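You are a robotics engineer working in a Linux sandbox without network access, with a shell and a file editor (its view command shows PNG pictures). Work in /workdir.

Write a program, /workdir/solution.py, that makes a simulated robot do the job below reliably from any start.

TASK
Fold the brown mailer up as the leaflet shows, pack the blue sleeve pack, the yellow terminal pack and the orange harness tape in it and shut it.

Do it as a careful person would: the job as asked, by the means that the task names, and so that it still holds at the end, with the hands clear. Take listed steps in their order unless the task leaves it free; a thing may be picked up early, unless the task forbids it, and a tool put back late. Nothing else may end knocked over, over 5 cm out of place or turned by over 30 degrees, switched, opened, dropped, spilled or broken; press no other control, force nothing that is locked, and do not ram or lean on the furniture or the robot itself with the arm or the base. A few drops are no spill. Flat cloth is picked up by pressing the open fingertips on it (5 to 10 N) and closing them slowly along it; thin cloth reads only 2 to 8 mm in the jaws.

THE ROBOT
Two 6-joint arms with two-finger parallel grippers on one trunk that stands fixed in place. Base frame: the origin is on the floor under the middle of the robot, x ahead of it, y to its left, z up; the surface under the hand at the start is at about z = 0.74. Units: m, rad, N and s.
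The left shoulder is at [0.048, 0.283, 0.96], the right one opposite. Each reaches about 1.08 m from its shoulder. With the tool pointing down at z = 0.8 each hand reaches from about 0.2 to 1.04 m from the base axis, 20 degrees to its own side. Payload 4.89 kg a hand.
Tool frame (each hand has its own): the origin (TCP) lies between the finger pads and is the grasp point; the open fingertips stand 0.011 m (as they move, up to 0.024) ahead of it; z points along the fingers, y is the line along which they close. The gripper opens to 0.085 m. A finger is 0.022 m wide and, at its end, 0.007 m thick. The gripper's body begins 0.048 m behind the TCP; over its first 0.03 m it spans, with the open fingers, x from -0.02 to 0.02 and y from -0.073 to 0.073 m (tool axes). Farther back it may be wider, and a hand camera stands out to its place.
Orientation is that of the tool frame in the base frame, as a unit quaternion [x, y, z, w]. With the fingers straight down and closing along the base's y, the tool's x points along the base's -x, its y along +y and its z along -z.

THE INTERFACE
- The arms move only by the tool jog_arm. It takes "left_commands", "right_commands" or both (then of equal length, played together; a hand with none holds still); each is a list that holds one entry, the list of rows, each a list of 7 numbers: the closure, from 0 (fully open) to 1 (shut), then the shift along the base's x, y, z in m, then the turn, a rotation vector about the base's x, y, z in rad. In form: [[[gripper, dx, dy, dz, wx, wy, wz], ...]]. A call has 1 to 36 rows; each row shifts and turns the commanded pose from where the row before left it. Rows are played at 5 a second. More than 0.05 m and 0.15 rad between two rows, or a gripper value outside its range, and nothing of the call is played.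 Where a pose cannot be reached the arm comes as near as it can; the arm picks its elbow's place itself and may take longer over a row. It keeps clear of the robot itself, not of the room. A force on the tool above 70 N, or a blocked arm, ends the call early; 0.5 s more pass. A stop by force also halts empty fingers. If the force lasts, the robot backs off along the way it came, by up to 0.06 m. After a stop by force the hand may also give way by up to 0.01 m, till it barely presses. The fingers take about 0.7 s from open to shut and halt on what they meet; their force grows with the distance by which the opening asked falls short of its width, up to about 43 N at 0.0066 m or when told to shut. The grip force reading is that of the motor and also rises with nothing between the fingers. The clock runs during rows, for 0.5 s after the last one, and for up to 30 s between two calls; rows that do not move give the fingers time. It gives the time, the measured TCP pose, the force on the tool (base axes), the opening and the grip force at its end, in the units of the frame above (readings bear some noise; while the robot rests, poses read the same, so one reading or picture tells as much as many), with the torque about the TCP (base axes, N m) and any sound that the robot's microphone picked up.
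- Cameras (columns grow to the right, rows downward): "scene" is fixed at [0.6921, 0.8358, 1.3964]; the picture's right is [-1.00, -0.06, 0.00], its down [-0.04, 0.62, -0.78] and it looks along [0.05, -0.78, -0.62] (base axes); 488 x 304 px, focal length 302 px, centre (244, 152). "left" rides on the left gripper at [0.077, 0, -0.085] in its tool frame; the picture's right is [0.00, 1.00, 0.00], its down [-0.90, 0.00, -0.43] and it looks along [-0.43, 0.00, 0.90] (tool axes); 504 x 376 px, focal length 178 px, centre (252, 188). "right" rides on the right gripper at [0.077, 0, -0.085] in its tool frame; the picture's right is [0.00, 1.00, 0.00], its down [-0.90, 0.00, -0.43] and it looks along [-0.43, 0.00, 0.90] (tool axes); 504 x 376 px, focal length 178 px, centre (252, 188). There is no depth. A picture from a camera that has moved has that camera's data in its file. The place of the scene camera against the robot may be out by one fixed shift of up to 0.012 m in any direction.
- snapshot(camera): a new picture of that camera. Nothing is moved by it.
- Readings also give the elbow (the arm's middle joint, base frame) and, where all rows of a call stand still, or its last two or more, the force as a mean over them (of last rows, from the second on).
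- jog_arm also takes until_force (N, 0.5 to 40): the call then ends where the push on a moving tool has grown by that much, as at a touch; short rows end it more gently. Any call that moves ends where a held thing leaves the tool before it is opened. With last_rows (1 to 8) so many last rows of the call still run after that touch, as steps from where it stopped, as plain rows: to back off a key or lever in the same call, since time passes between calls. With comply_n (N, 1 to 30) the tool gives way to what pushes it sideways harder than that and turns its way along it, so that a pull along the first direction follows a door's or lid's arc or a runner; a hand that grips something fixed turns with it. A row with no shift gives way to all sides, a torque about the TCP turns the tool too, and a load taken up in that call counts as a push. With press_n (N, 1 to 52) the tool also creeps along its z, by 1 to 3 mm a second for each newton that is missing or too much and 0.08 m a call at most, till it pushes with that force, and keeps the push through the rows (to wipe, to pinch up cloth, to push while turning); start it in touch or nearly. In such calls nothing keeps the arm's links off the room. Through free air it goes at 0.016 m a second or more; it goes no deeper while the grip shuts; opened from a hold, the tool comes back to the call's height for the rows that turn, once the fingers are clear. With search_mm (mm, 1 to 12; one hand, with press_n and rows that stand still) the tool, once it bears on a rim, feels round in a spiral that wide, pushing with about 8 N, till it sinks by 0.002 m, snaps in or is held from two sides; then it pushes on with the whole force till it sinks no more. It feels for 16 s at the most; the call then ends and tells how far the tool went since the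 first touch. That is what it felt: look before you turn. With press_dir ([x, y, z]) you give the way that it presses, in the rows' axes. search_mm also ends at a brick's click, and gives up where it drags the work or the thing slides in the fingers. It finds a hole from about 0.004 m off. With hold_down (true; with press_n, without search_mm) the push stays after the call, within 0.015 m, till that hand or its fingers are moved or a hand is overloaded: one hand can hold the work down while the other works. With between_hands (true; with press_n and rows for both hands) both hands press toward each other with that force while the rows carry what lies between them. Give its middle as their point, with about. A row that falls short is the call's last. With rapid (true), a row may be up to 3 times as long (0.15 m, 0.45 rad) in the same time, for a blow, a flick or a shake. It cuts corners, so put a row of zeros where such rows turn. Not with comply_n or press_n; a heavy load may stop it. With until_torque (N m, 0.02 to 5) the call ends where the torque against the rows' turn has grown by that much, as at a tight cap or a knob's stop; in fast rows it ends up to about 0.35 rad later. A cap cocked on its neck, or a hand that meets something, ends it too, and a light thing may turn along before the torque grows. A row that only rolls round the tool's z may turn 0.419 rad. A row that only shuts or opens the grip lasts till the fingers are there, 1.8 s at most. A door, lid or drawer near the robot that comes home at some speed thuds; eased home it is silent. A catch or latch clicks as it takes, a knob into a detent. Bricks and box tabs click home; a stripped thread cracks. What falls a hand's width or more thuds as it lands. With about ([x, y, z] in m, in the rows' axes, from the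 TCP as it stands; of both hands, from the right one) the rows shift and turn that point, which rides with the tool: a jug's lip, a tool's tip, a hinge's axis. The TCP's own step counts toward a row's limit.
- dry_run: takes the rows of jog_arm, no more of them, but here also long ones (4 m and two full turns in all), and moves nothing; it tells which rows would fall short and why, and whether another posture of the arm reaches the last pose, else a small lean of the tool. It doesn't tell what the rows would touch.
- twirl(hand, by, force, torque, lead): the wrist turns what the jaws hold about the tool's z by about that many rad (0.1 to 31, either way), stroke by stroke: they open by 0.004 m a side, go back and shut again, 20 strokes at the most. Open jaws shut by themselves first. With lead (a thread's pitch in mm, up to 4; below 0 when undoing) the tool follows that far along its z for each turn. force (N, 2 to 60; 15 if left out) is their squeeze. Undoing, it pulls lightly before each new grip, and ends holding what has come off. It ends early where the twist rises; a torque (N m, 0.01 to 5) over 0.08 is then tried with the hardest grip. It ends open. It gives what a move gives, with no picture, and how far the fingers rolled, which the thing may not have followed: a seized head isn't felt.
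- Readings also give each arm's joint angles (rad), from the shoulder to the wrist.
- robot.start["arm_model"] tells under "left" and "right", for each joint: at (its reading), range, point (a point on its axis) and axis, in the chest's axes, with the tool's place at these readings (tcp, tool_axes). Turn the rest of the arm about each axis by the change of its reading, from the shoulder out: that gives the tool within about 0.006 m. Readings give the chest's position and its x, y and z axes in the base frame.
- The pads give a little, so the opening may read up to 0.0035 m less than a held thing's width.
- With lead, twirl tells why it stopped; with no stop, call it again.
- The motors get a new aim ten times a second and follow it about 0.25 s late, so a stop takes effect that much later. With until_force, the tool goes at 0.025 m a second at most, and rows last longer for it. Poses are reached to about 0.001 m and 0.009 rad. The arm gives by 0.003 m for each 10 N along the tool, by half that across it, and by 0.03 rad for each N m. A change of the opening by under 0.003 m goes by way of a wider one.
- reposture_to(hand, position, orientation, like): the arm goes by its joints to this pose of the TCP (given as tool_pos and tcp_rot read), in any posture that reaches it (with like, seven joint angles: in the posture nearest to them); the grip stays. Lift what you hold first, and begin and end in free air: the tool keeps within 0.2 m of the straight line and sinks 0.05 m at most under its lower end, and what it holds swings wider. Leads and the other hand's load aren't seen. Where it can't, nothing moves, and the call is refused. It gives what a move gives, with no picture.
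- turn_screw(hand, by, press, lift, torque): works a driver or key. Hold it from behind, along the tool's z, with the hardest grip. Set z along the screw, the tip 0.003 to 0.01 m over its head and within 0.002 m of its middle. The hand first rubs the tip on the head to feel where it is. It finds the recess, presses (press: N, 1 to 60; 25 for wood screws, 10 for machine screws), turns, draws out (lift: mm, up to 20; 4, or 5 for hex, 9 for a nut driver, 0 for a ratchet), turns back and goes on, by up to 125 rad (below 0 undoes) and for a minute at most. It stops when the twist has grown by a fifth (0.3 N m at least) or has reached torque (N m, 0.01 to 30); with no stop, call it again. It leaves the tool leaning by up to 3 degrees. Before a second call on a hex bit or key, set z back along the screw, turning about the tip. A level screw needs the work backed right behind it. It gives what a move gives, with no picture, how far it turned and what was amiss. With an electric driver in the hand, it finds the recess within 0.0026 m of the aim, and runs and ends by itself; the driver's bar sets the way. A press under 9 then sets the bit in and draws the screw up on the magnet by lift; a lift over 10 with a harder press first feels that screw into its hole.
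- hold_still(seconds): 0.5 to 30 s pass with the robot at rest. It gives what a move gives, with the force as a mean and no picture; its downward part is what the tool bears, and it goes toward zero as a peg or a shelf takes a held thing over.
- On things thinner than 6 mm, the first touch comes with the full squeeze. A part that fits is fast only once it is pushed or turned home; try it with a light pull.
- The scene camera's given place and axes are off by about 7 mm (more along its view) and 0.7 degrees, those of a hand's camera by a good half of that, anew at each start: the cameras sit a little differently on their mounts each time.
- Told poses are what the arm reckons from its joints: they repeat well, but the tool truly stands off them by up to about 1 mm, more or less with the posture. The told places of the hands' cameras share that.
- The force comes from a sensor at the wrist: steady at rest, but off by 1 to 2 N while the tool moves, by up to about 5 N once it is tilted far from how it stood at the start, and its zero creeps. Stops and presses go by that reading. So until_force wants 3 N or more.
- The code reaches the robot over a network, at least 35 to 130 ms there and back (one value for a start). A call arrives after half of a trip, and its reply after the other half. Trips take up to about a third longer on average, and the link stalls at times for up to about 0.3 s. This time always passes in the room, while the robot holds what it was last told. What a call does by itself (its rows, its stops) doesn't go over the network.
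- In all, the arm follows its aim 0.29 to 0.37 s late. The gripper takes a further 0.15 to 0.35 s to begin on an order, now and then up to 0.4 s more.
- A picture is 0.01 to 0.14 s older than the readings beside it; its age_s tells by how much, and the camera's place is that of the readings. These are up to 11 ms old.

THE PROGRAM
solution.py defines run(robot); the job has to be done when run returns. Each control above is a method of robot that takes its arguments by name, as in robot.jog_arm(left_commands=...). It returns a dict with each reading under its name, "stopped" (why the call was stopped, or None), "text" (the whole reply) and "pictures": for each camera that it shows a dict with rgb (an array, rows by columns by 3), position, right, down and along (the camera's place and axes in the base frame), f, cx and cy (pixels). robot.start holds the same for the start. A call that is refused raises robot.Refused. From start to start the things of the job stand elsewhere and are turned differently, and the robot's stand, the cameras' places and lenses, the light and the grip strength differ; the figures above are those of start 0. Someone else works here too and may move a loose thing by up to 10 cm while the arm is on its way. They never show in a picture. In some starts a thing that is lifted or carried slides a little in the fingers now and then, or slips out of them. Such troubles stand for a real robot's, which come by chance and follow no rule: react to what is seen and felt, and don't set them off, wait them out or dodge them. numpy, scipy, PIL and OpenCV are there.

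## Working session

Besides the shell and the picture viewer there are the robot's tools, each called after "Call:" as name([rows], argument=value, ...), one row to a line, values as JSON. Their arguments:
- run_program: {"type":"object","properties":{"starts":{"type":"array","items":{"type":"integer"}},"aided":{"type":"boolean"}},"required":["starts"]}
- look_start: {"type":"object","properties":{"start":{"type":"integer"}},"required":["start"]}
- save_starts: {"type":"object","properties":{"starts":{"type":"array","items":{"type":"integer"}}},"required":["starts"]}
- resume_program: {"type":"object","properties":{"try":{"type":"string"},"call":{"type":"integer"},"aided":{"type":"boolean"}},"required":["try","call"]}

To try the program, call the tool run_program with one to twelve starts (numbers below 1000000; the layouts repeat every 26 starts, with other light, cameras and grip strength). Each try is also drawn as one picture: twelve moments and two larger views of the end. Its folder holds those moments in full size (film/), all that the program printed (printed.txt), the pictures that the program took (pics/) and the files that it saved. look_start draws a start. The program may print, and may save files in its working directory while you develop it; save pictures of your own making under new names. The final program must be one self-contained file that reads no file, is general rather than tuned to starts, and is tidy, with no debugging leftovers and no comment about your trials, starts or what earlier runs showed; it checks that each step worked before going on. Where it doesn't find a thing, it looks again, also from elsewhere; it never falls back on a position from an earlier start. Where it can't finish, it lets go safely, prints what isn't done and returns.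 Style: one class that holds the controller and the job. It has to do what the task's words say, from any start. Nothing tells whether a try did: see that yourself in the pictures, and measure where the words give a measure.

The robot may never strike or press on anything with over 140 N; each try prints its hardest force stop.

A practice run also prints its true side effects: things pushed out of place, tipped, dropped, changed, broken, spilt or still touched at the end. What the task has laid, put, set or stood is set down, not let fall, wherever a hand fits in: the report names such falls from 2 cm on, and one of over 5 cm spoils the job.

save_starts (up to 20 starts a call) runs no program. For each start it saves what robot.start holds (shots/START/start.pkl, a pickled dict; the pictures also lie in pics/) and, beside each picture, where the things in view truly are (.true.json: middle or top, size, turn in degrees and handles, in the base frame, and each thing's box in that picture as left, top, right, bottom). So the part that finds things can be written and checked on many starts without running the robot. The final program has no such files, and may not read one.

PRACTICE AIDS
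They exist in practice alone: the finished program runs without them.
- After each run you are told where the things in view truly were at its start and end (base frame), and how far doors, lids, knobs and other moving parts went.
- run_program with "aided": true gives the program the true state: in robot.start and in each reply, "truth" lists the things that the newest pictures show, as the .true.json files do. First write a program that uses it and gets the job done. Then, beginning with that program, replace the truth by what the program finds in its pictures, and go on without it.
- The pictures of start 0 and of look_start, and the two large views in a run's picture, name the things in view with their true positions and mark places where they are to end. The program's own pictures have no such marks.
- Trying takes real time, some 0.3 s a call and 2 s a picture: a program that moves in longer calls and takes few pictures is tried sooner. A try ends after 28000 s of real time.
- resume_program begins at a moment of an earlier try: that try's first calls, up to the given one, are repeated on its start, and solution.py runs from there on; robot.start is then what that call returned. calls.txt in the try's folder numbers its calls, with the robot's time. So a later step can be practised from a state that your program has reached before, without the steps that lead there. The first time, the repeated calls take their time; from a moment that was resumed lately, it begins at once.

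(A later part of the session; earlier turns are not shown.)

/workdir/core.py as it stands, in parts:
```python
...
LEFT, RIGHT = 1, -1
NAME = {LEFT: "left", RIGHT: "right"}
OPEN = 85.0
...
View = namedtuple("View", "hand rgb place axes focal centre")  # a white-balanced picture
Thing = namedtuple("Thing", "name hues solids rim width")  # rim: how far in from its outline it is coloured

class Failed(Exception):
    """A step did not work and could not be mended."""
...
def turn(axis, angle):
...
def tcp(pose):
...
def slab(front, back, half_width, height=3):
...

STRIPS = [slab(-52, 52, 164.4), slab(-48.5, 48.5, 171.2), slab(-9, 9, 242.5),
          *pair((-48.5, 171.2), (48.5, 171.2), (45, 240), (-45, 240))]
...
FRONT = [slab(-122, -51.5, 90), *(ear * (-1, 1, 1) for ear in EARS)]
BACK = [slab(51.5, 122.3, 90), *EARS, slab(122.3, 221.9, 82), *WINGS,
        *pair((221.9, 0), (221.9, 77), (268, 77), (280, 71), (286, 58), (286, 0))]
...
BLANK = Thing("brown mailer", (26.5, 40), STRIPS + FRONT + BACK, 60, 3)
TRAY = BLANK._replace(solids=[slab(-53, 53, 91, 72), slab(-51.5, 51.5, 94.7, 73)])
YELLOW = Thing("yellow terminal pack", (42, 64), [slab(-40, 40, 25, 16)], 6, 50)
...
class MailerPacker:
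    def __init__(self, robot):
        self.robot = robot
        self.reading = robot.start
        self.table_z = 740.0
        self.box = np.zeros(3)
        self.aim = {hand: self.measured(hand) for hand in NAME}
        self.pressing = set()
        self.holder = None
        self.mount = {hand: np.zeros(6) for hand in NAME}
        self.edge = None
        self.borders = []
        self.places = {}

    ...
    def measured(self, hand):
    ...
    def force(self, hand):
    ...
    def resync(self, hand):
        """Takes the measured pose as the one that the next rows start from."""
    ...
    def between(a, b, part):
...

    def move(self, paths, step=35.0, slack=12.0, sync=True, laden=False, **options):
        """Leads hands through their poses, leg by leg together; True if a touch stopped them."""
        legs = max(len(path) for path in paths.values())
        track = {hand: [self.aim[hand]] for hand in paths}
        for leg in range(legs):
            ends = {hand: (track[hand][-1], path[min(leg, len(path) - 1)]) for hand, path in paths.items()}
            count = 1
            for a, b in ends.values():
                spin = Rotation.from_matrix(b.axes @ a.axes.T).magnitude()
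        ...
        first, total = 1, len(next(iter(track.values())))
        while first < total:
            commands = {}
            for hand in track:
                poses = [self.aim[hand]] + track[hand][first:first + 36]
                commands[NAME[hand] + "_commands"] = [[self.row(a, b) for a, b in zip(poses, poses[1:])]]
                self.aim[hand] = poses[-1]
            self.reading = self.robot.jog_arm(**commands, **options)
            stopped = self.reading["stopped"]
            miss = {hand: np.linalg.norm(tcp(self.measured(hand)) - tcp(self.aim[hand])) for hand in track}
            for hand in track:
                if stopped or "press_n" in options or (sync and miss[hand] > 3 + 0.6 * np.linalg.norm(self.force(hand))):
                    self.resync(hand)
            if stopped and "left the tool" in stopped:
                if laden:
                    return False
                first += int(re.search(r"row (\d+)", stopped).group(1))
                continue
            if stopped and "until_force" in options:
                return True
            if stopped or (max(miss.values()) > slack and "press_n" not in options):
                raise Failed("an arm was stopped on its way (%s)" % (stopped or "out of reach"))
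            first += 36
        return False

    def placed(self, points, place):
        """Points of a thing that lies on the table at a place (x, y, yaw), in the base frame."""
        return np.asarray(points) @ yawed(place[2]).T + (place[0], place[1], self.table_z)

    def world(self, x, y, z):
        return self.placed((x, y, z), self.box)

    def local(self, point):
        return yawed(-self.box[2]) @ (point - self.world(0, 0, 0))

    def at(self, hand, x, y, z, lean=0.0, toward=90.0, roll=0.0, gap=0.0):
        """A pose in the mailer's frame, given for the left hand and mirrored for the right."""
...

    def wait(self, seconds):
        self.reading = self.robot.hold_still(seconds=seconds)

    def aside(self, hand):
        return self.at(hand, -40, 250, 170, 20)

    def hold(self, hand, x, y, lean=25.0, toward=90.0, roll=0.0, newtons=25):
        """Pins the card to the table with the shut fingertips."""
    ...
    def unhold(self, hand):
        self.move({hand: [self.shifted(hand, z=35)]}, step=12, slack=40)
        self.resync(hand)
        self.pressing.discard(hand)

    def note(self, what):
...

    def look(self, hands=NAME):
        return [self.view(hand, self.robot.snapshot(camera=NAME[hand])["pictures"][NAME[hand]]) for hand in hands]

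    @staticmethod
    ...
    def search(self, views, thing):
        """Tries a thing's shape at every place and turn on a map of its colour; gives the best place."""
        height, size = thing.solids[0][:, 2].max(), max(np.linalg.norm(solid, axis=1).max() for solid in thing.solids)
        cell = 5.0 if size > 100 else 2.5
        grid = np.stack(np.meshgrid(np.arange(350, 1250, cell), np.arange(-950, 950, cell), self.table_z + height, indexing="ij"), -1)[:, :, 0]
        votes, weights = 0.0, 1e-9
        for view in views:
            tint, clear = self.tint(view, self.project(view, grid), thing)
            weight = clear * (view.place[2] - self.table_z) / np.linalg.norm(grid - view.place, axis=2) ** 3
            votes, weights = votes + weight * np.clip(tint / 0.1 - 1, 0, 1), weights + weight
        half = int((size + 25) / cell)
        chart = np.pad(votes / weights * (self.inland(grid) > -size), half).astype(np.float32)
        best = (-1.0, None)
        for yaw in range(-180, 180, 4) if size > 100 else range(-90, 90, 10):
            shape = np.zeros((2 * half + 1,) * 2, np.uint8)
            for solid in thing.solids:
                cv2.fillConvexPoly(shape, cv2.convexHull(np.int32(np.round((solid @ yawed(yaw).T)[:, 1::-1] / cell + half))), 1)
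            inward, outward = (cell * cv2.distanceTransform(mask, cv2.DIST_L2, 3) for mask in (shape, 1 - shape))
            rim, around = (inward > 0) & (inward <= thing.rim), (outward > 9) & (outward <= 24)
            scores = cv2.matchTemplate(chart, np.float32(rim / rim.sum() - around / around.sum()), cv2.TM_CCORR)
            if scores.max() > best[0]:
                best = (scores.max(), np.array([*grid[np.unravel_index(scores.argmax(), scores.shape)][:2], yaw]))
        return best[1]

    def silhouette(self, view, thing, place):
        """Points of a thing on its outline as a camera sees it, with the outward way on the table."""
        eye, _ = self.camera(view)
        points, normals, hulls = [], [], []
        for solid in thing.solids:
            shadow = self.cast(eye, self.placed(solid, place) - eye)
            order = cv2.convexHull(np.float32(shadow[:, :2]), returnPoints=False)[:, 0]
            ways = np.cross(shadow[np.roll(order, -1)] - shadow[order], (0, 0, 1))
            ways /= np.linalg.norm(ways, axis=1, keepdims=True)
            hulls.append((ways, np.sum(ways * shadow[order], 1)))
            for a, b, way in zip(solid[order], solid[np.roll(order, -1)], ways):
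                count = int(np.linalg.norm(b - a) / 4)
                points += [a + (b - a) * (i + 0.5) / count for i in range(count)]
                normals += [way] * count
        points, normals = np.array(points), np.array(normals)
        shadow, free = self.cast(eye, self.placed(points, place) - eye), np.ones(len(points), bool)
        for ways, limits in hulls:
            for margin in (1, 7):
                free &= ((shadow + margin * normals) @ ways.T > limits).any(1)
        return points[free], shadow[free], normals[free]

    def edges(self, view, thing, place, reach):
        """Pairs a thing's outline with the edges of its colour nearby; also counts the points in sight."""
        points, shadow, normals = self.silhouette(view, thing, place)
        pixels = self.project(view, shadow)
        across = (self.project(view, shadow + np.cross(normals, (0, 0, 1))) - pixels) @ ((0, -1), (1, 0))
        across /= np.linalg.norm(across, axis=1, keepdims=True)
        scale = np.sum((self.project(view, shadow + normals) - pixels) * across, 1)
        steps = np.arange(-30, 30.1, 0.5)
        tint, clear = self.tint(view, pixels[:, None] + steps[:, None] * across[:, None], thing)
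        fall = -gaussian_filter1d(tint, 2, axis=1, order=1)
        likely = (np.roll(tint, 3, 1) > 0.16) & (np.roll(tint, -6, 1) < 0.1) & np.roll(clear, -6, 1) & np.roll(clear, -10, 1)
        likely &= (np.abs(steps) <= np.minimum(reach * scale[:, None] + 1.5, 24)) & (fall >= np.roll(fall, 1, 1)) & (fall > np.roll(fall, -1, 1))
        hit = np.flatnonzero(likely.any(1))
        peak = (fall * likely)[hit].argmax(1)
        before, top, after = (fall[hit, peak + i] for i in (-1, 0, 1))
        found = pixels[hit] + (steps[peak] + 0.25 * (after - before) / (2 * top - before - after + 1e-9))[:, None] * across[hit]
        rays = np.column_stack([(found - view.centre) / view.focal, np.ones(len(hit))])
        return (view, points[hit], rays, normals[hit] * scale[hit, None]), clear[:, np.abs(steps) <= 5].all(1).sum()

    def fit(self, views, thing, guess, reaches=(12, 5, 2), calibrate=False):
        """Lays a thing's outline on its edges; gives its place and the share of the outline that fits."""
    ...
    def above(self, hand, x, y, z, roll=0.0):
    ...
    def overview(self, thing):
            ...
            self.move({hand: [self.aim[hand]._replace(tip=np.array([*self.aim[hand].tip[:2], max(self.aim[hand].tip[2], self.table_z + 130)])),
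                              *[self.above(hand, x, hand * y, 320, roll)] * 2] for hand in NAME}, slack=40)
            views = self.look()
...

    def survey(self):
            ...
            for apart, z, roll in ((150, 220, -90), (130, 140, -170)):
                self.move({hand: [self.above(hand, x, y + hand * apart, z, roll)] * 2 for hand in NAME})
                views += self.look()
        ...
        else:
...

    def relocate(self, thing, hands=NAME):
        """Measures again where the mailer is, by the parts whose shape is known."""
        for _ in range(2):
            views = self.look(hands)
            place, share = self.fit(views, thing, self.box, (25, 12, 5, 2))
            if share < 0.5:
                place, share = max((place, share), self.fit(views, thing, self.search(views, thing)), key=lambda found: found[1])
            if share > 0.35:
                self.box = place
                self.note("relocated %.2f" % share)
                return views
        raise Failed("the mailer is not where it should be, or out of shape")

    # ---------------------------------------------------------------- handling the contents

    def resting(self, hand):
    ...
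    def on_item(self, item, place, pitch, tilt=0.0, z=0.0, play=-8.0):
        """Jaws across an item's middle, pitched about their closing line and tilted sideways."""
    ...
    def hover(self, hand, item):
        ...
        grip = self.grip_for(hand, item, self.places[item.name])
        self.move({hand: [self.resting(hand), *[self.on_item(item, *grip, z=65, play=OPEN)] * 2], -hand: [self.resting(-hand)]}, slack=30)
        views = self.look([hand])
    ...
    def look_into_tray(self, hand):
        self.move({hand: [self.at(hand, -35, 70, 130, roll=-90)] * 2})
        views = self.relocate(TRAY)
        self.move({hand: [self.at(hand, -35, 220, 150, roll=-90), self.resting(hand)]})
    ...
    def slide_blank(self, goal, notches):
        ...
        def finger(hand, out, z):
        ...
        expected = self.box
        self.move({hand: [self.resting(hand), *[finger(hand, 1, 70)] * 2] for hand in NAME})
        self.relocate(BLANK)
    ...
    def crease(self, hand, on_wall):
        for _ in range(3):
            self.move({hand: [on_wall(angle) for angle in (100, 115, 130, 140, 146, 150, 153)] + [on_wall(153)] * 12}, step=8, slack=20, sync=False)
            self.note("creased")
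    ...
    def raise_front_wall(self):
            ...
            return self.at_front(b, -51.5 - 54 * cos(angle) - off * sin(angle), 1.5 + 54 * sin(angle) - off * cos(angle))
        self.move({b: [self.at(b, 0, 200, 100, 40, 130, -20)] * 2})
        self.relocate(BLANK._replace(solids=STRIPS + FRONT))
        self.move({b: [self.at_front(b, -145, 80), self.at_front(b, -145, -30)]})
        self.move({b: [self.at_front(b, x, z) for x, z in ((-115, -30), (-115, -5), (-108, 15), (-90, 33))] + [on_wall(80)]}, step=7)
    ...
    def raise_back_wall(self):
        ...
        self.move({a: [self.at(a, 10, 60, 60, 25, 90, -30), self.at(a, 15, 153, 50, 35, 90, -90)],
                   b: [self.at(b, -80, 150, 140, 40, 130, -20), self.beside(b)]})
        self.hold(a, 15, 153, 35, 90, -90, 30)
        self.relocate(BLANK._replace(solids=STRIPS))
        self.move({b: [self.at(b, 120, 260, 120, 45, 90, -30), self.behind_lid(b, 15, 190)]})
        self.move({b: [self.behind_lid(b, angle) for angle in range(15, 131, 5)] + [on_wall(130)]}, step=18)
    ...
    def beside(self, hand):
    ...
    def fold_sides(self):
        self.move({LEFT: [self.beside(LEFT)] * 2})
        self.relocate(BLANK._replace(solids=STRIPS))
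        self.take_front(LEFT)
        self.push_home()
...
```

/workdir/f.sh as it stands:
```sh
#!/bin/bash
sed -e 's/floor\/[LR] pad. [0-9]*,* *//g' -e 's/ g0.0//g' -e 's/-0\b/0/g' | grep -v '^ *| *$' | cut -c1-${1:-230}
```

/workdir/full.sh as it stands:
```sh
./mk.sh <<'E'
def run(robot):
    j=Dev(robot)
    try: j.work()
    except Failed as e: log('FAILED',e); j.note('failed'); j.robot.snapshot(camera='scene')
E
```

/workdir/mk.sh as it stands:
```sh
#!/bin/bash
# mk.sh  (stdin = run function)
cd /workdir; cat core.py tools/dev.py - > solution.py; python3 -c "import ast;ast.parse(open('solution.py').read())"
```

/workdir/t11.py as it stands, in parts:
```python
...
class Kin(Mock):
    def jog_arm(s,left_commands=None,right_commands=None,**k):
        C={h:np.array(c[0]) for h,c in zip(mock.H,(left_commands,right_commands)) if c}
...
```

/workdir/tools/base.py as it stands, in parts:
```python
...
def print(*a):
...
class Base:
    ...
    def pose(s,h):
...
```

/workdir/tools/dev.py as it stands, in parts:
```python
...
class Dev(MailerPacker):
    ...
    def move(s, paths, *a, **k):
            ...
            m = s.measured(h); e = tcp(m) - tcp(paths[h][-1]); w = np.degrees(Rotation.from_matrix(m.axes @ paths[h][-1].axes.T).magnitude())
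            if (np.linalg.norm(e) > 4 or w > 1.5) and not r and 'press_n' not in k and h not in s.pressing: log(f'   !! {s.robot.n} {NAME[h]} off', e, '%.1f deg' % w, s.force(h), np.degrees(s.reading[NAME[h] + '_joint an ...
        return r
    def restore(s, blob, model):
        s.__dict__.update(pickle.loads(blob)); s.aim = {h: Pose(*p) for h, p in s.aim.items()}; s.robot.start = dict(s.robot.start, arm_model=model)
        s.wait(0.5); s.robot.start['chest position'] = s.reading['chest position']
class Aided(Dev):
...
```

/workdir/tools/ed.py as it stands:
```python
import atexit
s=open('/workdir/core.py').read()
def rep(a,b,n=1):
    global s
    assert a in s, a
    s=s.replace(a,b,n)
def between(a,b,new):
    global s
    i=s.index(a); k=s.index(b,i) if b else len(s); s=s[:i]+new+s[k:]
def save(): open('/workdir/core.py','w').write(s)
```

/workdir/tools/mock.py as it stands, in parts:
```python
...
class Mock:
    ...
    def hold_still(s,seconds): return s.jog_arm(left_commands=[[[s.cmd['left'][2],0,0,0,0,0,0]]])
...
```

View /workdir/v/a.png

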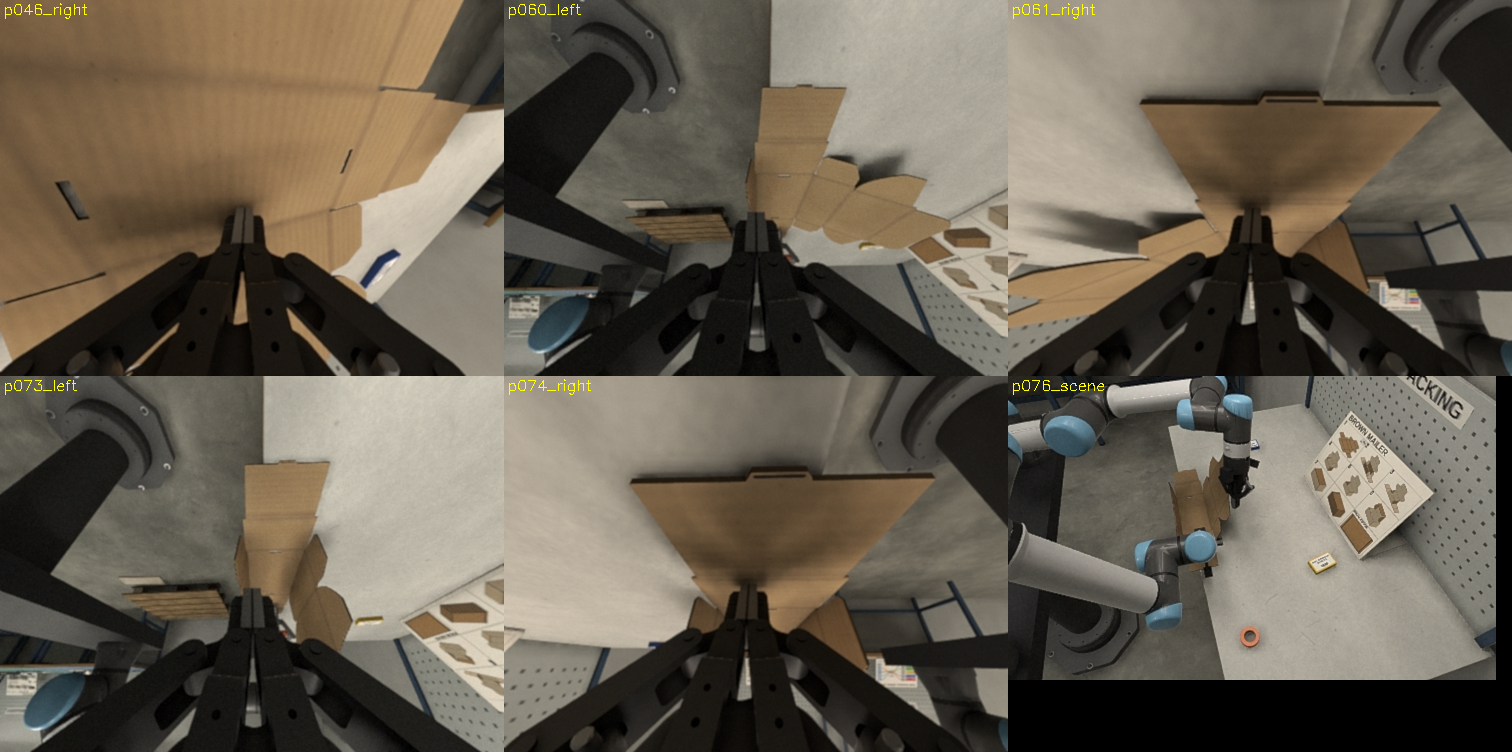

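```bash
cd /workdir; python3 - <<'E'
exec(open('tools/ed.py').read())
import re
rep('''Thing = namedtuple("Thing", "name hues solids rim width")  # rim: how far in from its outline it is coloured''',
'''# solids: convex parts of known shape; rim: how far in from the outline it is coloured; screens: parts that only hide
Thing = namedtuple("Thing", "name hues solids rim width screens", defaults=[()])''')
rep('''STRIPS = [''','''def hinged(solids, x, angle):
    """Panels raised about the crease at x."""
    return [(solid - (x, 0, 1.5)) @ turn((0, np.sign(x), 0), angle) + (x, 0, 1.5) for solid in solids]


STRIPS = [''')
rep('''TRAY = BLANK._replace(solids=[slab(-53, 53, 91, 72), slab(-51.5, 51.5, 94.7, 73)])''',
'''LID_LIFTED = BLANK._replace(solids=STRIPS + FRONT, screens=hinged(BACK, 51.5, 26))
FRONT_RAISED = BLANK._replace(solids=STRIPS, screens=hinged(BACK, 51.5, 22) + hinged(FRONT, -51.5, 82))
TRAY = BLANK._replace(solids=[slab(-53, 53, 90, 72), slab(-52, 52, 94.7, 73)], screens=hinged(BACK[3:], 51.5, 90))''')
rep('''        for solid in thing.solids:
            shadow = self.cast''','''        for index, solid in enumerate((*thing.solids, *thing.screens)):
            shadow = self.cast''')
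rep("count = int(np.linalg.norm(b - a) / 4)","count = int(np.linalg.norm(b - a) / 4) * (index < len(thing.solids))")
rep("clear[:, np.abs(steps) <= 5].all(1).sum()","max(clear[:, np.abs(steps) <= 5].all(1).sum(), 0.3 * len(points))")
between("    def relocate(self","    # ---------------------------------------------------------------- handling",'''    def relocate(self, thing, hands=NAME):
        """Measures again where the mailer is, also if it has been moved; gives the views."""
        for _ in range(2):
            views = self.look(hands)
            place, share = self.fit(views, thing, self.box)
            if share < 0.6:
                guesses = [self.box + (x, y, 0) for x in range(-105, 106, 35) for y in range(-105, 106, 35) if np.hypot(x, y) < 120]
                place, share = max([(place, share)] + [self.fit(views, thing, guess, (25, 25, 12, 5, 2)) for guess in guesses], key=lambda found: found[1])
            if share > 0.45:
                self.box = place
                self.note("relocated %.2f" % share)
                return views
        raise Failed("the mailer is not where it should be, or out of shape")

''')
rep('''    def look(self, hands=NAME):
''','''    def look(self, hands=NAME):
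        self.settle()
''')
between("            stopped = self.reading[\"stopped\"]","    def placed(",'''            stopped = self.reading["stopped"]
            self.clicks += "click" in str(self.reading.get("heard"))
            miss = max(np.linalg.norm(tcp(self.measured(hand)) - tcp(self.aim[hand])) for hand in track)
            if stopped or "press_n" in options or "out of reach" in self.reading["text"]:
                for hand in track:
                    self.resync(hand)
                    self.strained.add(hand)
            elif any(np.linalg.norm(self.force(hand)) < 4 for hand in self.strained & set(track)):
                self.settle()
            if stopped and "left the tool" in stopped and not laden:
                first += int(re.search(r"row (\\d+)", stopped).group(1))
            elif stopped and ("left the tool" in stopped or "until_force" in options):
                return True
            elif stopped or (miss > 25 and "press_n" not in options):
                raise Failed("an arm was held up on its way")
            else:
                first += 36
        return False

    def settle(self):
        """Lets the arms come to rest; where a hand then bears no load, it stands at its commanded pose."""
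        self.reading = self.robot.hold_still(seconds=0.6)
        for hand in NAME:
            if np.linalg.norm(self.force(hand)) < 4:
                self.resync(hand)
                self.strained.discard(hand)

''')
rep("step=35.0, slack=12.0, sync=True, laden=False,","step=35.0, laden=False,")
s=re.sub(r", slack=\d+","",s); rep(", sync=False","")
rep('''    def wait(self, seconds):
        self.reading = self.robot.hold_still(seconds=seconds)

    def aside(self, hand):
        return self.at(hand, -40, 250, 170, 20)

''','')
rep('''        self.resync(hand)
        self.pressing.discard(hand)
''','''        self.pressing.discard(hand)
''',2)
rep("        self.pressing = set()\n","        self.pressing = set()\n        self.strained = set()\n        self.clicks = 0\n")
rep('''        self.move({b: [self.at(b, 0, 200, 100, 40, 130, -20)] * 2})
        self.relocate(BLANK._replace(solids=STRIPS + FRONT))
        self.move({b: [''','''        self.move({b: [self.at(b, 150, 210, 110, 30), self.at(b, 20, 120, 160)]})
        self.relocate(LID_LIFTED, [b])
        self.move({b: [self.at(b, -60, 150, 110, 30, 130, -20), ''')
rep('''self.at(b, -80, 150, 140, 40, 130, -20), self.beside(b)]})''','''self.at(b, -80, 100, 140, 30, 130, -20), self.at(b, 50, 70, 190)]})''')
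rep('''        self.relocate(BLANK._replace(solids=STRIPS))
        self.move({b: [self.at(b, 120, 260, 120, 45, 90, -30),''','''        self.relocate(FRONT_RAISED, [b])
        self.move({b: [self.at(b, 150, 240, 130, 45),''')
rep('''        self.move({LEFT: [self.beside(LEFT)] * 2})
        self.relocate(BLANK._replace(solids=STRIPS))
''','')
rep("*[self.above(hand, x, hand * y, 320, roll)] * 2]","self.above(hand, x, hand * y, 320, roll)]")
rep("[self.above(hand, x, y + hand * apart, z, roll)] * 2","[self.above(hand, x, y + hand * apart, z, roll)]")
rep("*[self.on_item(item, *grip, z=65, play=OPEN)] * 2]","self.on_item(item, *grip, z=65, play=OPEN)]")
rep("[self.at(hand, -35, 70, 130, roll=-90)] * 2})\n        views = self.relocate(TRAY)","[self.at(hand, -35, 70, 130, roll=-90)]})\n        views = self.relocate(TRAY, [hand])")
rep("*[finger(hand, 1, 70)] * 2]","finger(hand, 1, 70)]")
save()
E
sed -i 's/s.wait(0.5);/s.reading = s.robot.hold_still(seconds=0.5);/; s/np.linalg.norm(e) > 4 or w > 1.5/np.linalg.norm(e) > 9 or w > 3/' tools/dev.py
python3 - <<'E'
exec(open('/workdir/core.py').read())
print(hinged(BACK,51.5,90)[3].round(), hinged(FRONT,-51.5,82)[0].round())
E
sed -i 's/    def jog_arm(s,left_commands=None,right_commands=None,\*\*k):/    def jog_arm(s,left_commands=None,right_commands=None,**k):/' t11.py; python3 t11.py 570 670 | cut -c1-900; ./full.sh
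```

```text
[[ 53. -82.  72.]
 [ 50. -82.  72.]
 [ 53.  82.  72.]
 [ 50.  82.  72.]
 [ 53. -82. 172.]
 [ 50. -82. 172.]
 [ 53.  82. 172.]
 [ 50.  82. 172.]] [[-63. -90.  71.]
 [-60. -90.  72.]
 [-63.  90.  71.]
 [-60.  90.  72.]
 [-53. -90.   1.]
 [-50. -90.   2.]
 [-53.  90.   1.]
 [-50.  90.   2.]]

--- 570
creased : lz=38 lplate=20 gap=14; rest : gap=14; creased : gap=14; rest : gap=14; creased : gap=14; rest : gap=14; 322.59999999999025

--- 670
lid lifted : lsv=60; creased : lz=36 gap=14; rest : gap=14; creased : gap=14; rest : gap=14; creased : gap=14; rest : gap=14; rest : lsv=57; rest : lsv=57; rest : lsv=57; back done : lsv=56; back squared : lsv=36; squared : lsv=37; back squared : rsv=36; squared : rsv=38; flap free : rsv=45; flap pressed : rsv=47; flap done : rsv=47; 322.79999999999023
```

```bash
cd /workdir; sed -i 's/self.at(hand, -35, 70, 130, roll=-90)/self.at(hand, -35, 70, 150, roll=-90)/' core.py; ./full.sh
```

```text
(no output)
```

Call:
run_program(starts=[30,46,29,35,47], aided=true)

```text
start 30: the program crashed; ended at 282 s after 111 calls; force stops 0; side effects: kit box front is still touched; kit box left side is still touched; kit box left inner is still touched; picture: runs/031_start30/film.png
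truly, at the start (base frame, m): brown mailer middle [0.788, -0.049, 0.741], turned -53.0 degrees; blue sleeve pack middle [0.876, 0.299, 0.748], turned -41.0 degrees; brown mailer inside top [0.791, -0.046, 0.743], turned -53.0 degrees; yellow terminal pack middle [0.927, -0.375, 0.748], turned -172.0 degrees; orange harness tape middle [0.777, -0.291, 0.748], turned 98.0 degrees; brown mailer left inner wall middle [0.665, 0.116, 0.741], turned to -0.0 degrees (shut 90.0, open 0.0); brown mailer left wall top middle [0.688, 0.086, 0.741], turned to -0.0 degrees (shut 90.0, open 0.0); brown mailer left outer wall middle [0.711, 0.055, 0.741], turned to -0.0 degrees (shut 90.0, open 0.0); brown mailer left front ear middle [0.652, -0.009, 0.741], turned to -0.0 degrees (shut 90.0, open 0.0); brown mailer right front ear middle [0.786, -0.19, 0.741], turned to -0.0 degrees (shut 90.0, open 0.0); brown mailer front wall middle [0.718, -0.101, 0.741], turned to 0.0 degrees (shut 90.0, open 0.0); brown mailer left back ear middle [0.789, 0.093, 0.741], turned to 0.0 degrees (shut 90.0, open 0.0)
truly, at the end (base frame, m): brown mailer middle [0.682, -0.001, 0.742], turned -90.0 degrees; blue sleeve pack middle [0.876, 0.299, 0.748], turned -41.0 degrees; brown mailer inside top [0.686, -0.001, 0.744], turned -90.0 degrees; yellow terminal pack middle [0.927, -0.375, 0.748], turned -172.0 degrees; orange harness tape middle [0.82, -0.35, 0.748], turned 87.0 degrees; brown mailer left wall top middle [0.683, 0.089, 0.813], turned to 78.9 degrees (shut 90.0, open 0.0); brown mailer left inner wall middle [0.682, 0.052, 0.817], turned to 6.7 degrees (shut 90.0, open 0.0); brown mailer right front ear middle [0.653, -0.09, 0.777], turned to 91.6 degrees (shut 90.0, open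 0.0); brown mailer left front ear middle [0.654, 0.089, 0.776], turned to 92.1 degrees (shut 90.0, open 0.0); brown mailer left outer wall middle [0.683, 0.093, 0.777], turned to 90.3 degrees (shut 90.0, open 0.0); brown mailer front wall middle [0.631, 0.0, 0.778], turned to 89.9 degrees (shut 90.0, open 0.0); brown mailer left back ear middle [0.714, 0.089, 0.777], turned to 89.9 degrees (shut 90.0, open 0.0); brown mailer left lid wing middle [0.743, 0.108, 0.861], turned to 1.5 degrees (shut 90.0, open 0.0); brown mailer right back ear middle [0.713, -0.092, 0.779], turned to 86.7 degrees (shut 90.0, open 0.0); brown mailer right outer wall middle [0.681, -0.13, 0.744], turned to -0.1 degrees (shut 90.0, open 0.0); brown mailer back wall middle [0.737, -0.001, 0.778], turned to 85.1 degrees (shut 90.0, open 0.0)
truly, parts that move: brown mailer left inner wall turns from 90 (shut) to 0 (open) degrees: -0 at the start, -0 to 12.3 on the way, 6.7 at the end; brown mailer left wall top turns from 90 (shut) to 0 (open) degrees: -0 at the start, -0 to 78.9 on the way, 78.9 at the end; brown mailer left outer wall turns from 90 (shut) to 0 (open) degrees: -0 at the start, -0 to 90.4 on the way, 90.3 at the end; brown mailer left front ear turns from 90 (shut) to 0 (open) degrees: -0 at the start, -19.8 to 172 on the way, 92.1 at the end; brown mailer right front ear turns from 90 (shut) to 0 (open) degrees: -0 at the start, -19.8 to 172 on the way, 91.6 at the end; brown mailer front wall turns from 90 (shut) to 0 (open) degrees: 0 at the start, -1 to 143.9 on the way, 89.9 at the end; brown mailer left back ear turns from 90 (shut) to 0 (open) degrees: 0 at the start, -21.9 to 163.5 on the way, 89.9 at the end; brown mailer right outer wall turns from 90 (shut) to 0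 (open) degrees: -0 at the start, -0.5 to 2.4 on the way, -0.1 at the end
Traceback (most recent call last):
  File "solution.py", line 1045, in run
    try: j.work()
         ~~~~~~^^
  File "solution.py", line 969, in work
    self.fold_sides()
    ~~~~~~~~~~~~~~~^^
  File "solution.py", line 853, in fold_sides
    self.roll_side(LEFT)
    ~~~~~~~~~~~~~~^^^^^^
  File "solution.py", line 826, in roll_side
    self.move({b: [backed(50, 12, 50), backed(44, 0, 44), backed(36, 0, 36), backed(26, 2, 32), backed(20, 1, 28, 95.5)]}, step=4)
    ~~~~~~~~~^^^^^^^^^^^^^^^^^^^^^^^^^^^^^^^^^^^^^^^^^^^^^^^^^^^^^^^^^^^^^^^^^^^^^^^^^^^^^^^^^^^^^^^^^^^^^^^^^^^^^^^^^^^^^^^^^^^^^
  File "solution.py", line 1031, in move
    try: r = super().move(paths, *a, **k)
             ~~~~~~~~~~~~^^^^^^^^^^^^^^^^
  File "solution.py", line 169, in move
    self.reading = self.robot.jog_arm(**commands, **options)
                   ~~~~~~~~~~~~~~~~~~^^^^^^^^^^^^^^^^^^^^^^^
  File "solution.py", line 1000, in call
    s.n += 1; r = getattr(s.r, k)(**kw); s.last = r
                  ~~~~~~~~~~~~~~~^^^^^^
Refused: row 1 steps farther than a row can; nothing moved

start 46: the program ran to its end; ended at 717 s after 296 calls; force stops 0; side effects: none; picture: runs/031_start46/film.png
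truly, at the start (base frame, m): brown mailer middle [0.817, -0.171, 0.741], turned 124.0 degrees; blue sleeve pack middle [0.832, 0.104, 0.748], turned 170.0 degrees; brown mailer inside top [0.814, -0.173, 0.743], turned 124.0 degrees; yellow terminal pack middle [0.791, -0.446, 0.748], turned 172.0 degrees; orange harness tape middle [0.743, -0.576, 0.748], turned 60.0 degrees; brown mailer tuck flap middle [0.605, -0.311, 0.741], turned to -0.0 degrees (shut 90.0, open 0.0); brown mailer left lid wing middle [0.734, -0.356, 0.741], turned to 0.0 degrees (shut 90.0, open 0.0); brown mailer right inner wall middle [0.703, 0.001, 0.741], turned to 0.0 degrees (shut 90.0, open 0.0); brown mailer lid middle [0.673, -0.266, 0.741], turned to -0.0 degrees (shut 90.0, open 0.0); brown mailer right wall top middle [0.724, -0.031, 0.741], turned to 0.0 degrees (shut 90.0, open 0.0); brown mailer right back ear middle [0.683, -0.124, 0.741], turned to 0.0 degrees (shut 90.0, open 0.0); brown mailer right outer wall middle [0.746, -0.063, 0.741], turned to -0.0 degrees (shut 90.0, open 0.0); brown mailer right lid wing middle [0.614, -0.176, 0.741], turned to -0.0 degrees (shut 90.0, open 0.0); brown mailer left back ear middle [0.808, -0.312, 0.741], turned to 0.0 degrees (shut 90.0, open 0.0); brown mailer back wall middle [0.744, -0.219, 0.741], turned to -0.0 degrees (shut 90.0, open 0.0); brown mailer right front ear middle [0.826, -0.03, 0.741], turned to -0.0 degrees (shut 90.0, open 0.0)
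truly, at the end (base frame, m): brown mailer middle [0.726, 0.011, 0.741], turned -85.0 degrees; blue sleeve pack middle [0.721, 0.015, 0.783], turned 95.0 degrees; brown mailer inside top [0.73, 0.011, 0.743], turned -85.0 degrees; yellow terminal pack middle [0.725, 0.009, 0.751], turned -174.0 degrees; brown mailer left wall top middle [0.717, 0.101, 0.813], turned to 88.6 degrees (shut 90.0, open 0.0); brown mailer left lid wing middle [0.719, 0.093, 0.816], turned to 88.6 degrees (shut 90.0, open 0.0); brown mailer left outer wall middle [0.717, 0.104, 0.777], turned to 89.6 degrees (shut 90.0, open 0.0); brown mailer left inner wall middle [0.718, 0.097, 0.778], turned to 90.8 degrees (shut 90.0, open 0.0); brown mailer right wall top middle [0.734, -0.079, 0.813], turned to 87.8 degrees (shut 90.0, open 0.0); brown mailer right lid wing middle [0.735, -0.071, 0.816], turned to 88.6 degrees (shut 90.0, open 0.0); brown mailer right outer wall middle [0.735, -0.082, 0.777], turned to 89.6 degrees (shut 90.0, open 0.0); brown mailer right inner wall middle [0.734, -0.075, 0.778], turned to 91.6 degrees (shut 90.0, open 0.0); brown mailer tuck flap middle [0.693, 0.008, 0.897], turned to -49.0 degrees (shut 90.0, open 0.0); brown mailer lid middle [0.74, 0.012, 0.839], turned to 62.2 degrees (shut 90.0, open 0.0); brown mailer front wall middle [0.674, 0.006, 0.777], turned to 89.7 degrees (shut 90.0, open 0.0); brown mailer back wall middle [0.78, 0.016, 0.777], turned to 85.8 degrees (shut 90.0, open 0.0)
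truly, parts that move: brown mailer tuck flap turns from 90 (shut) to 0 (open) degrees: -0 at the start, -96.3 to 16.2 on the way, -49 at the end; brown mailer left lid wing turns from 90 (shut) to 0 (open) degrees: 0 at the start, 0 to 161.1 on the way, 88.6 at the end; brown mailer right inner wall turns from 90 (shut) to 0 (open) degrees: 0 at the start, 0 to 110.1 on the way, 91.6 at the end; brown mailer lid turns from 90 (shut) to 0 (open) degrees: -0 at the start, -4.4 to 102.1 on the way, 62.2 at the end; brown mailer right wall top turns from 90 (shut) to 0 (open) degrees: 0 at the start, 0 to 90.9 on the way, 87.8 at the end; brown mailer right back ear turns from 90 (shut) to 0 (open) degrees: 0 at the start, -20.9 to 160.4 on the way, 89.4 at the end; brown mailer right outer wall turns from 90 (shut) to 0 (open) degrees: -0 at the start, -0.2 to 90.4 on the way, 89.6 at the end; brown mailer right lid wing turns from 90 (shut) to 0 (open) degrees: -0 at the start, -0.5 to 160.7 on the way, 88.6 at the end

start 29: the program ran to its end; ended at 669 s after 282 calls; force stops 0; side effects: none; picture: runs/031_start29/film.png
truly, at the start (base frame, m): brown mailer middle [0.724, 0.038, 0.741], turned -112.0 degrees; blue sleeve pack middle [0.675, 0.374, 0.748], turned -159.0 degrees; brown mailer inside top [0.727, 0.037, 0.743], turned -112.0 degrees; yellow terminal pack middle [0.652, -0.265, 0.748], turned -108.0 degrees; orange harness tape middle [0.833, -0.218, 0.748], turned -38.0 degrees; brown mailer right inner wall middle [0.645, -0.152, 0.741], turned to -0.0 degrees (shut 90.0, open 0.0); brown mailer left front ear middle [0.687, 0.175, 0.741], turned to -0.0 degrees (shut 90.0, open 0.0); brown mailer right wall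 top middle [0.66, -0.117, 0.741], turned to -0.0 degrees (shut 90.0, open 0.0); brown mailer left inner wall middle [0.802, 0.228, 0.741], turned to -0.0 degrees (shut 90.0, open 0.0); brown mailer left wall top middle [0.787, 0.193, 0.741], turned to -0.0 degrees (shut 90.0, open 0.0); brown mailer left outer wall middle [0.772, 0.157, 0.741], turned to -0.0 degrees (shut 90.0, open 0.0); brown mailer right outer wall middle [0.675, -0.081, 0.741], turned to -0.0 degrees (shut 90.0, open 0.0); brown mailer front wall middle [0.643, 0.071, 0.741], turned to 0.0 degrees (shut 90.0, open 0.0); brown mailer right back ear middle [0.76, -0.099, 0.741], turned to 0.0 degrees (shut 90.0, open 0.0); brown mailer right front ear middle [0.602, -0.034, 0.741], turned to -0.0 degrees (shut 90.0, open 0.0); brown mailer left back ear middle [0.845, 0.11, 0.741], turned to 0.0 degrees (shut 90.0, open 0.0)
truly, at the end (base frame, m): brown mailer middle [0.667, -0.001, 0.741], turned -92.0 degrees; blue sleeve pack middle [0.661, 0.0, 0.783], turned 87.0 degrees; yellow terminal pack middle [0.667, 0.0, 0.751], turned 178.0 degrees; orange harness tape middle [0.669, -0.001, 0.767], turned -63.0 degrees; brown mailer right wall top middle [0.664, -0.091, 0.813], turned to 89.0 degrees (shut 90.0, open 0.0); brown mailer left wall top middle [0.671, 0.09, 0.813], turned to 88.8 degrees (shut 90.0, open 0.0); brown mailer right lid wing middle [0.659, -0.083, 0.82], turned to 88.9 degrees (shut 90.0, open 0.0); brown mailer left lid wing middle [0.666, 0.082, 0.82], turned to 88.5 degrees (shut 90.0, open 0.0); brown mailer right outer wall middle [0.664, -0.094, 0.777], turned to 89.6 degrees (shut 90.0, open 0.0); brown mailer left outer wall middle [0.671, 0.093, 0.777], turned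 to 89.6 degrees (shut 90.0, open 0.0); brown mailer right inner wall middle [0.664, -0.087, 0.778], turned to 90.4 degrees (shut 90.0, open 0.0); brown mailer tuck flap middle [0.612, 0.002, 0.892], turned to -5.1 degrees (shut 90.0, open 0.0); brown mailer lid middle [0.677, -0.001, 0.842], turned to 53.2 degrees (shut 90.0, open 0.0); brown mailer front wall middle [0.615, 0.001, 0.777], turned to 88.5 degrees (shut 90.0, open 0.0); brown mailer back wall middle [0.718, -0.003, 0.777], turned to 91.1 degrees (shut 90.0, open 0.0)
truly, parts that move: brown mailer right inner wall turns from 90 (shut) to 0 (open) degrees: -0 at the start, -0 to 99.3 on the way, 90.4 at the end; brown mailer left front ear turns from 90 (shut) to 0 (open) degrees: -0 at the start, -17.6 to 172 on the way, 89.4 at the end; brown mailer right wall top turns from 90 (shut) to 0 (open) degrees: -0 at the start, -0 to 98.5 on the way, 89 at the end; brown mailer left inner wall turns from 90 (shut) to 0 (open) degrees: -0 at the start, -0 to 101.8 on the way, 90.6 at the end; brown mailer left wall top turns from 90 (shut) to 0 (open) degrees: -0 at the start, -0 to 96.3 on the way, 88.8 at the end; brown mailer left outer wall turns from 90 (shut) to 0 (open) degrees: -0 at the start, -0 to 90.4 on the way, 89.6 at the end; brown mailer right outer wall turns from 90 (shut) to 0 (open) degrees: -0 at the start, -0.2 to 90.4 on the way, 89.6 at the end; brown mailer front wall turns from 90 (shut) to 0 (open) degrees: 0 at the start, -1.1 to 143.1 on the way, 88.5 at the end

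start 35: the program ran to its end; ended at 59 s after 40 calls; force stops 0; side effects: none; picture: runs/031_start35/film.png
truly, at the start (base frame, m): brown mailer middle [0.772, -0.196, 0.741], turned 127.0 degrees; blue sleeve pack middle [0.915, 0.026, 0.748], turned 148.0 degrees; brown mailer inside top [0.768, -0.198, 0.743], turned 127.0 degrees; yellow terminal pack middle [0.709, -0.593, 0.748], turned -173.0 degrees; orange harness tape middle [1.004, -0.521, 0.748], turned 103.0 degrees; brown mailer right inner wall middle [0.647, -0.032, 0.741], turned to -0.0 degrees (shut 90.0, open 0.0); brown mailer right wall top middle [0.67, -0.062, 0.741], turned to -0.0 degrees (shut 90.0, open 0.0); brown mailer tuck flap middle [0.569, -0.349, 0.741], turned to -0.0 degrees (shut 90.0, open 0.0); brown mailer right outer wall middle [0.694, -0.093, 0.741], turned to -0.0 degrees (shut 90.0, open 0.0); brown mailer right front ear middle [0.772, -0.054, 0.741], turned to -0.0 degrees (shut 90.0, open 0.0); brown mailer right back ear middle [0.635, -0.158, 0.741], turned to 0.0 degrees (shut 90.0, open 0.0); brown mailer lid middle [0.634, -0.3, 0.741], turned to -0.0 degrees (shut 90.0, open 0.0); brown mailer left lid wing middle [0.7, -0.386, 0.741], turned to 0.0 degrees (shut 90.0, open 0.0); brown mailer right lid wing middle [0.57, -0.213, 0.741], turned to -0.0 degrees (shut 90.0, open 0.0)
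truly, at the end (base frame, m): brown mailer middle [0.772, -0.196, 0.741], turned 127.0 degrees; blue sleeve pack middle [0.915, 0.026, 0.748], turned 148.0 degrees; brown mailer inside top [0.768, -0.198, 0.743], turned 127.0 degrees; yellow terminal pack middle [0.709, -0.593, 0.748], turned -173.0 degrees; orange harness tape middle [1.004, -0.521, 0.748], turned 103.0 degrees; brown mailer lid middle [0.634, -0.3, 0.741], turned to -0.0 degrees (shut 90.0, open 0.0); brown mailer tuck flap middle [0.569, -0.349, 0.741], turned to -0.0 degrees (shut 90.0, open 0.0); brown mailer left lid wing middle [0.7, -0.386, 0.741], turned to 0.0 degrees (shut 90.0, open 0.0); brown mailer back wall middle [0.702, -0.248, 0.741], turned to -0.0 degrees (shut 90.0, open 0.0); brown mailer right lid wing middle [0.57, -0.213, 0.741], turned to -0.0 degrees (shut 90.0, open 0.0); brown mailer left back ear middle [0.772, -0.337, 0.741], turned to 0.0 degrees (shut 90.0, open 0.0); brown mailer right back ear middle [0.635, -0.158, 0.741], turned to 0.0 degrees (shut 90.0, open 0.0); brown mailer left outer wall middle [0.85, -0.298, 0.741], turned to -0.0 degrees (shut 90.0, open 0.0); brown mailer left wall top middle [0.873, -0.329, 0.741], turned to -0.0 degrees (shut 90.0, open 0.0); brown mailer right outer wall middle [0.694, -0.093, 0.741], turned to -0.0 degrees (shut 90.0, open 0.0); brown mailer left inner wall middle [0.896, -0.36, 0.741], turned to -0.0 degrees (shut 90.0, open 0.0)
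truly, parts that move: brown mailer right inner wall turns from 90 (shut) to 0 (open) degrees: -0 at the start, -0 to -0 on the way, -0 at the end; brown mailer right wall top turns from 90 (shut) to 0 (open) degrees: -0 at the start, -0 to -0 on the way, -0 at the end; brown mailer tuck flap turns from 90 (shut) to 0 (open) degrees: -0 at the start, -0 to -0 on the way, -0 at the end; brown mailer right outer wall turns from 90 (shut) to 0 (open) degrees: -0 at the start, -0 to -0 on the way, -0 at the end; brown mailer right front ear turns from 90 (shut) to 0 (open) degrees: -0 at the start, -0 to -0 on the way, -0 at the end; brown mailer right back ear turns from 90 (shut) to 0 (open) degrees: 0 at the start, 0 to 0 on the way, 0 at the end; brown mailer lid turns from 90 (shut) to 0 (open) degrees: -0 at the start, -0 to -0 on the way, -0 at the end; brown mailer left lid wing turns from 90 (shut) to 0 (open) degrees: 0 at the start, 0 to 0 on the way, 0 at the end

start 47: the program ran to its end; ended at 596 s after 239 calls; force stops 0; side effects: kit box lid is still touched; kit box flap is still touched; kit box right inner is still touched; kit box right dust is still touched; picture: runs/031_start47/film.png
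truly, at the start (base frame, m): brown mailer middle [0.717, -0.024, 0.741], turned -84.0 degrees; blue sleeve pack middle [0.796, 0.4, 0.748], turned 132.0 degrees; brown mailer inside top [0.721, -0.023, 0.743], turned -84.0 degrees; yellow terminal pack middle [0.835, -0.436, 0.748], turned -148.0 degrees; orange harness tape middle [0.88, -0.278, 0.748], turned 21.0 degrees; brown mailer right inner wall middle [0.74, -0.228, 0.741], turned to -0.0 degrees (shut 90.0, open 0.0); brown mailer right wall top middle [0.736, -0.191, 0.741], turned to -0.0 degrees (shut 90.0, open 0.0); brown mailer left inner wall middle [0.694, 0.181, 0.741], turned to -0.0 degrees (shut 90.0, open 0.0); brown mailer left wall top middle [0.699, 0.143, 0.741], turned to -0.0 degrees (shut 90.0, open 0.0); brown mailer left front ear middle [0.62, 0.079, 0.741], turned to -0.0 degrees (shut 90.0, open 0.0); brown mailer right outer wall middle [0.732, -0.152, 0.741], turned to -0.0 degrees (shut 90.0, open 0.0); brown mailer left outer wall middle [0.703, 0.104, 0.741], turned to -0.0 degrees (shut 90.0, open 0.0); brown mailer right front ear middle [0.645, -0.145, 0.741], turned to -0.0 degrees (shut 90.0, open 0.0); brown mailer right back ear middle [0.815, -0.126, 0.741], turned to 0.0 degrees (shut 90.0, open 0.0); brown mailer left back ear middle [0.79, 0.098, 0.741], turned to 0.0 degrees (shut 90.0, open 0.0); brown mailer front wall middle [0.631, -0.034, 0.741], turned to -0.0 degrees (shut 90.0, open 0.0)
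truly, at the end (base frame, m): brown mailer middle [0.647, 0.01, 0.742], turned -66.0 degrees; blue sleeve pack middle [0.614, 0.033, 0.775], turned 105.0 degrees; brown mailer inside top [0.65, 0.011, 0.744], turned -66.0 degrees; yellow terminal pack middle [0.646, 0.009, 0.752], turned -155.0 degrees; orange harness tape middle [0.648, 0.008, 0.768], turned 38.0 degrees; brown mailer tuck flap middle [0.634, 0.006, 0.886], turned to 111.4 degrees (shut 90.0, open 0.0); brown mailer right inner wall middle [0.688, -0.088, 0.81], turned to 78.5 degrees (shut 90.0, open 0.0); brown mailer lid middle [0.672, 0.023, 0.862], turned to 18.6 degrees (shut 90.0, open 0.0); brown mailer right wall top middle [0.703, -0.119, 0.801], turned to 41.9 degrees (shut 90.0, open 0.0); brown mailer right lid wing middle [0.695, -0.073, 0.855], turned to 53.7 degrees (shut 90.0, open 0.0); brown mailer right outer wall middle [0.694, -0.097, 0.771], turned to 47.8 degrees (shut 90.0, open 0.0); brown mailer right front ear middle [0.654, -0.082, 0.777], turned to 97.4 degrees (shut 90.0, open 0.0); brown mailer left lid wing middle [0.617, 0.087, 0.85], turned to 93.5 degrees (shut 90.0, open 0.0); brown mailer back wall middle [0.691, 0.031, 0.78], turned to 90.9 degrees (shut 90.0, open 0.0); brown mailer front wall middle [0.597, -0.012, 0.775], turned to 87.6 degrees (shut 90.0, open 0.0); brown mailer left wall top middle [0.606, 0.092, 0.812], turned to 86.8 degrees (shut 90.0, open 0.0)
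truly, parts that move: brown mailer right inner wall turns from 90 (shut) to 0 (open) degrees: -0 at the start, -0 to 110.5 on the way, 78.5 at the end; brown mailer right wall top turns from 90 (shut) to 0 (open) degrees: -0 at the start, -0 to 98.6 on the way, 41.9 at the end; brown mailer left inner wall turns from 90 (shut) to 0 (open) degrees: -0 at the start, -0 to 110.6 on the way, 92.6 at the end; brown mailer left wall top turns from 90 (shut) to 0 (open) degrees: -0 at the start, -0 to 91.8 on the way, 86.8 at the end; brown mailer left front ear turns from 90 (shut) to 0 (open) degrees: -0 at the start, -23.1 to 170.1 on the way, 89.4 at the end; brown mailer right outer wall turns from 90 (shut) to 0 (open) degrees: -0 at the start, -0.1 to 90.4 on the way, 47.8 at the end; brown mailer left outer wall turns from 90 (shut) to 0 (open) degrees: -0 at the start, -0 to 90.4 on the way, 89.6 at the end; brown mailer right front ear turns from 90 (shut) to 0 (open) degrees: -0 at the start, -23.1 to 172 on the way, 97.4 at the end
```

```bash
cd /workdir; for d in runs/031*; do echo $d; tail -5 $d/log.txt | ./f.sh 250; done
```

```text
runs/031_start29
[276] lid down: L(-57,0,79 g85.0 F2,0,4) R(3,-92,73 F1,0,26) fw=88 lfe=90 llw=89 l=85 rbe=90 rfe=90 riw=90 rlw=89 row=90 rwt=89 tf=-24 | d 6.9,0.5,-1.7 
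[277] lid pressed: L(-66,0,74 g85.0 F3,0,12) R(2,-92,73 F2,0,26) fw=88 lfe=89 lwt=89 l=88 rbe=90 rfe=90 riw=90 rlw=89 row=90 rwt=89 tf=-7 | d 6.4,0.4,-1.6 
[279] lid free: L(-67,0,103 g85.0 F0,-1,1) R(2,-92,73 F2,0,26) fw=88 llw=89 lwt=89 l=70 rbe=90 rfe=90 riw=90 rlw=89 row=90 rwt=89 tf=-5 | d 6.4,0.4,-1.6 
[282] shut: L(-25,320,160 F0,-1,1) R(-17,-320,160 F1,0,1) lfe=89 liw=91 llw=88 low=90 lwt=89 rbe=90 rfe=90 riw=90 rlw=89 row=90 rwt=89 | d 6.1,0.1,-1.5 
       b(0,1,43 88deg t0) y(6,1,11 -1deg t0) o(8,0,27 -62deg t0)
runs/031_start30
[106] squared: L(99,280,81 F0,0,1) R(-52,-48,46 g3.0 F0,0,4) bw=86 fw=90 lfe=92 rbe=87 rfe=92 | d 0.0,0.0,0.1 t1
[108] risen: L(-15,124,108 g54.4 F0,1,0) R(-52,-48,46 g3.0 F0,1,3) bw=85 fw=90 lbe=89 lfe=92 liw=3 low=87 lwt=4 rbe=87 rfe=92 | d 0.1,0.0,0.2 t1
[109] over: L(-15,69,67 g55.1 F0,4,4) R(-52,-49,46 g3.0 F0,-1,2) fw=90 lbe=91 lfe=92 liw=12 low=90 lwt=73 rbe=87 rfe=92 | d 0.0,0.3,0.3 t1
   >> 110 stopped in row 3 (left hand): the held thing left the tool; the commanded pose is now the measured one
   !! 111 left off [-1.2 -4.7 39.4] 18.5 deg [0.3  1.3  1.1] [ 12.  36.   0.  94. 135.  71.  12.]
runs/031_start35
[30] overview brown mailer [ 763.7 -199.8 -142.2] 0.50: L(-181,-385,321 F0,1,0) R(86,-36,320 F0,0,0)  | d 0.7,0.6,0.4 
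[39] surveyed 0.93 None: L(-210,-490,159 F0,0,0) R(179,19,160 F0,0,0)  | d 0.7,0.6,0.3 
FAILED the blank and the table's edge could not be measured
[39] failed: L(-210,-490,159 F0,0,0) R(179,19,160 F0,0,0)  | d 0.7,0.6,0.3 
       b(-249,-89,8 -69deg t0) y(291,277,8 -30deg t0) o(13,399,8 66deg t0)
runs/031_start46
[290] lid down: L(-57,0,77 g85.0 F-1,2,2) R(1,-91,73 F0,-2,25) fw=90 lfe=90 lwt=89 l=98 rbe=90 rfe=90 riw=92 rlw=89 row=90 rwt=88 tf=-89 | d 1.0,0.4,0.2 
[291] lid pressed: L(-67,0,67 g85.0 F-3,1,12) R(2,-92,73 F1,-3,25) fw=90 lfe=90 lwt=89 l=102 rbe=90 rfe=90 riw=92 rlw=89 row=90 rwt=88 tf=-82 | d 1.2,0.5,0.5 
[293] lid free: L(-68,-1,97 g85.0 F0,0,1) R(2,-92,73 F0,-3,26) fw=90 lfe=90 lwt=89 l=85 rbe=90 rfe=90 riw=92 rlw=89 row=90 rwt=88 tf=-64 | d 1.2,0.5,0.5 
[296] shut: L(-86,322,160 F0,0,0) R(-103,-317,160 F0,0,0) lbe=89 lfe=90 liw=91 llw=89 low=90 lwt=89 rfe=90 riw=92 rlw=89 row=90 rwt=88 | d -9.2,11.1,3.9 
       b(-14,16,43 -87deg t0) y(-10,9,11 4deg t0) o(-9,9,27 77deg t0)
runs/031_start47
[237] lid 60: L(-8,2,110 g49.9 F14,5,20) R(0,-91,71 F-4,-4,24) bw=90 fw=87 llw=94 lwt=87 l=14 rfe=91 riw=74 rlw=61 row=48 rwt=46 tf=143 | d -31.6,9.0,19.6 
   !! 238 left off [14.9  2.8 32.1] 3.8 deg [30.1  6.5 58.1] [ 22.  36.   0.  88. 130.  83. -66.]
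FAILED an arm was held up on its way
[238] failed: L(-42,3,109 g85.0 F30,6,58) R(0,-92,72 F-4,-7,26) bw=91 fw=88 llw=94 lwt=87 l=19 rfe=97 riw=79 rlw=54 row=48 rwt=42 tf=111 | d -41.0,9.7,24.7 t2
       b(-74,32,35 -75deg t29) y(-42,9,12 25deg t2) o(-40,8,28 38deg t2)
```

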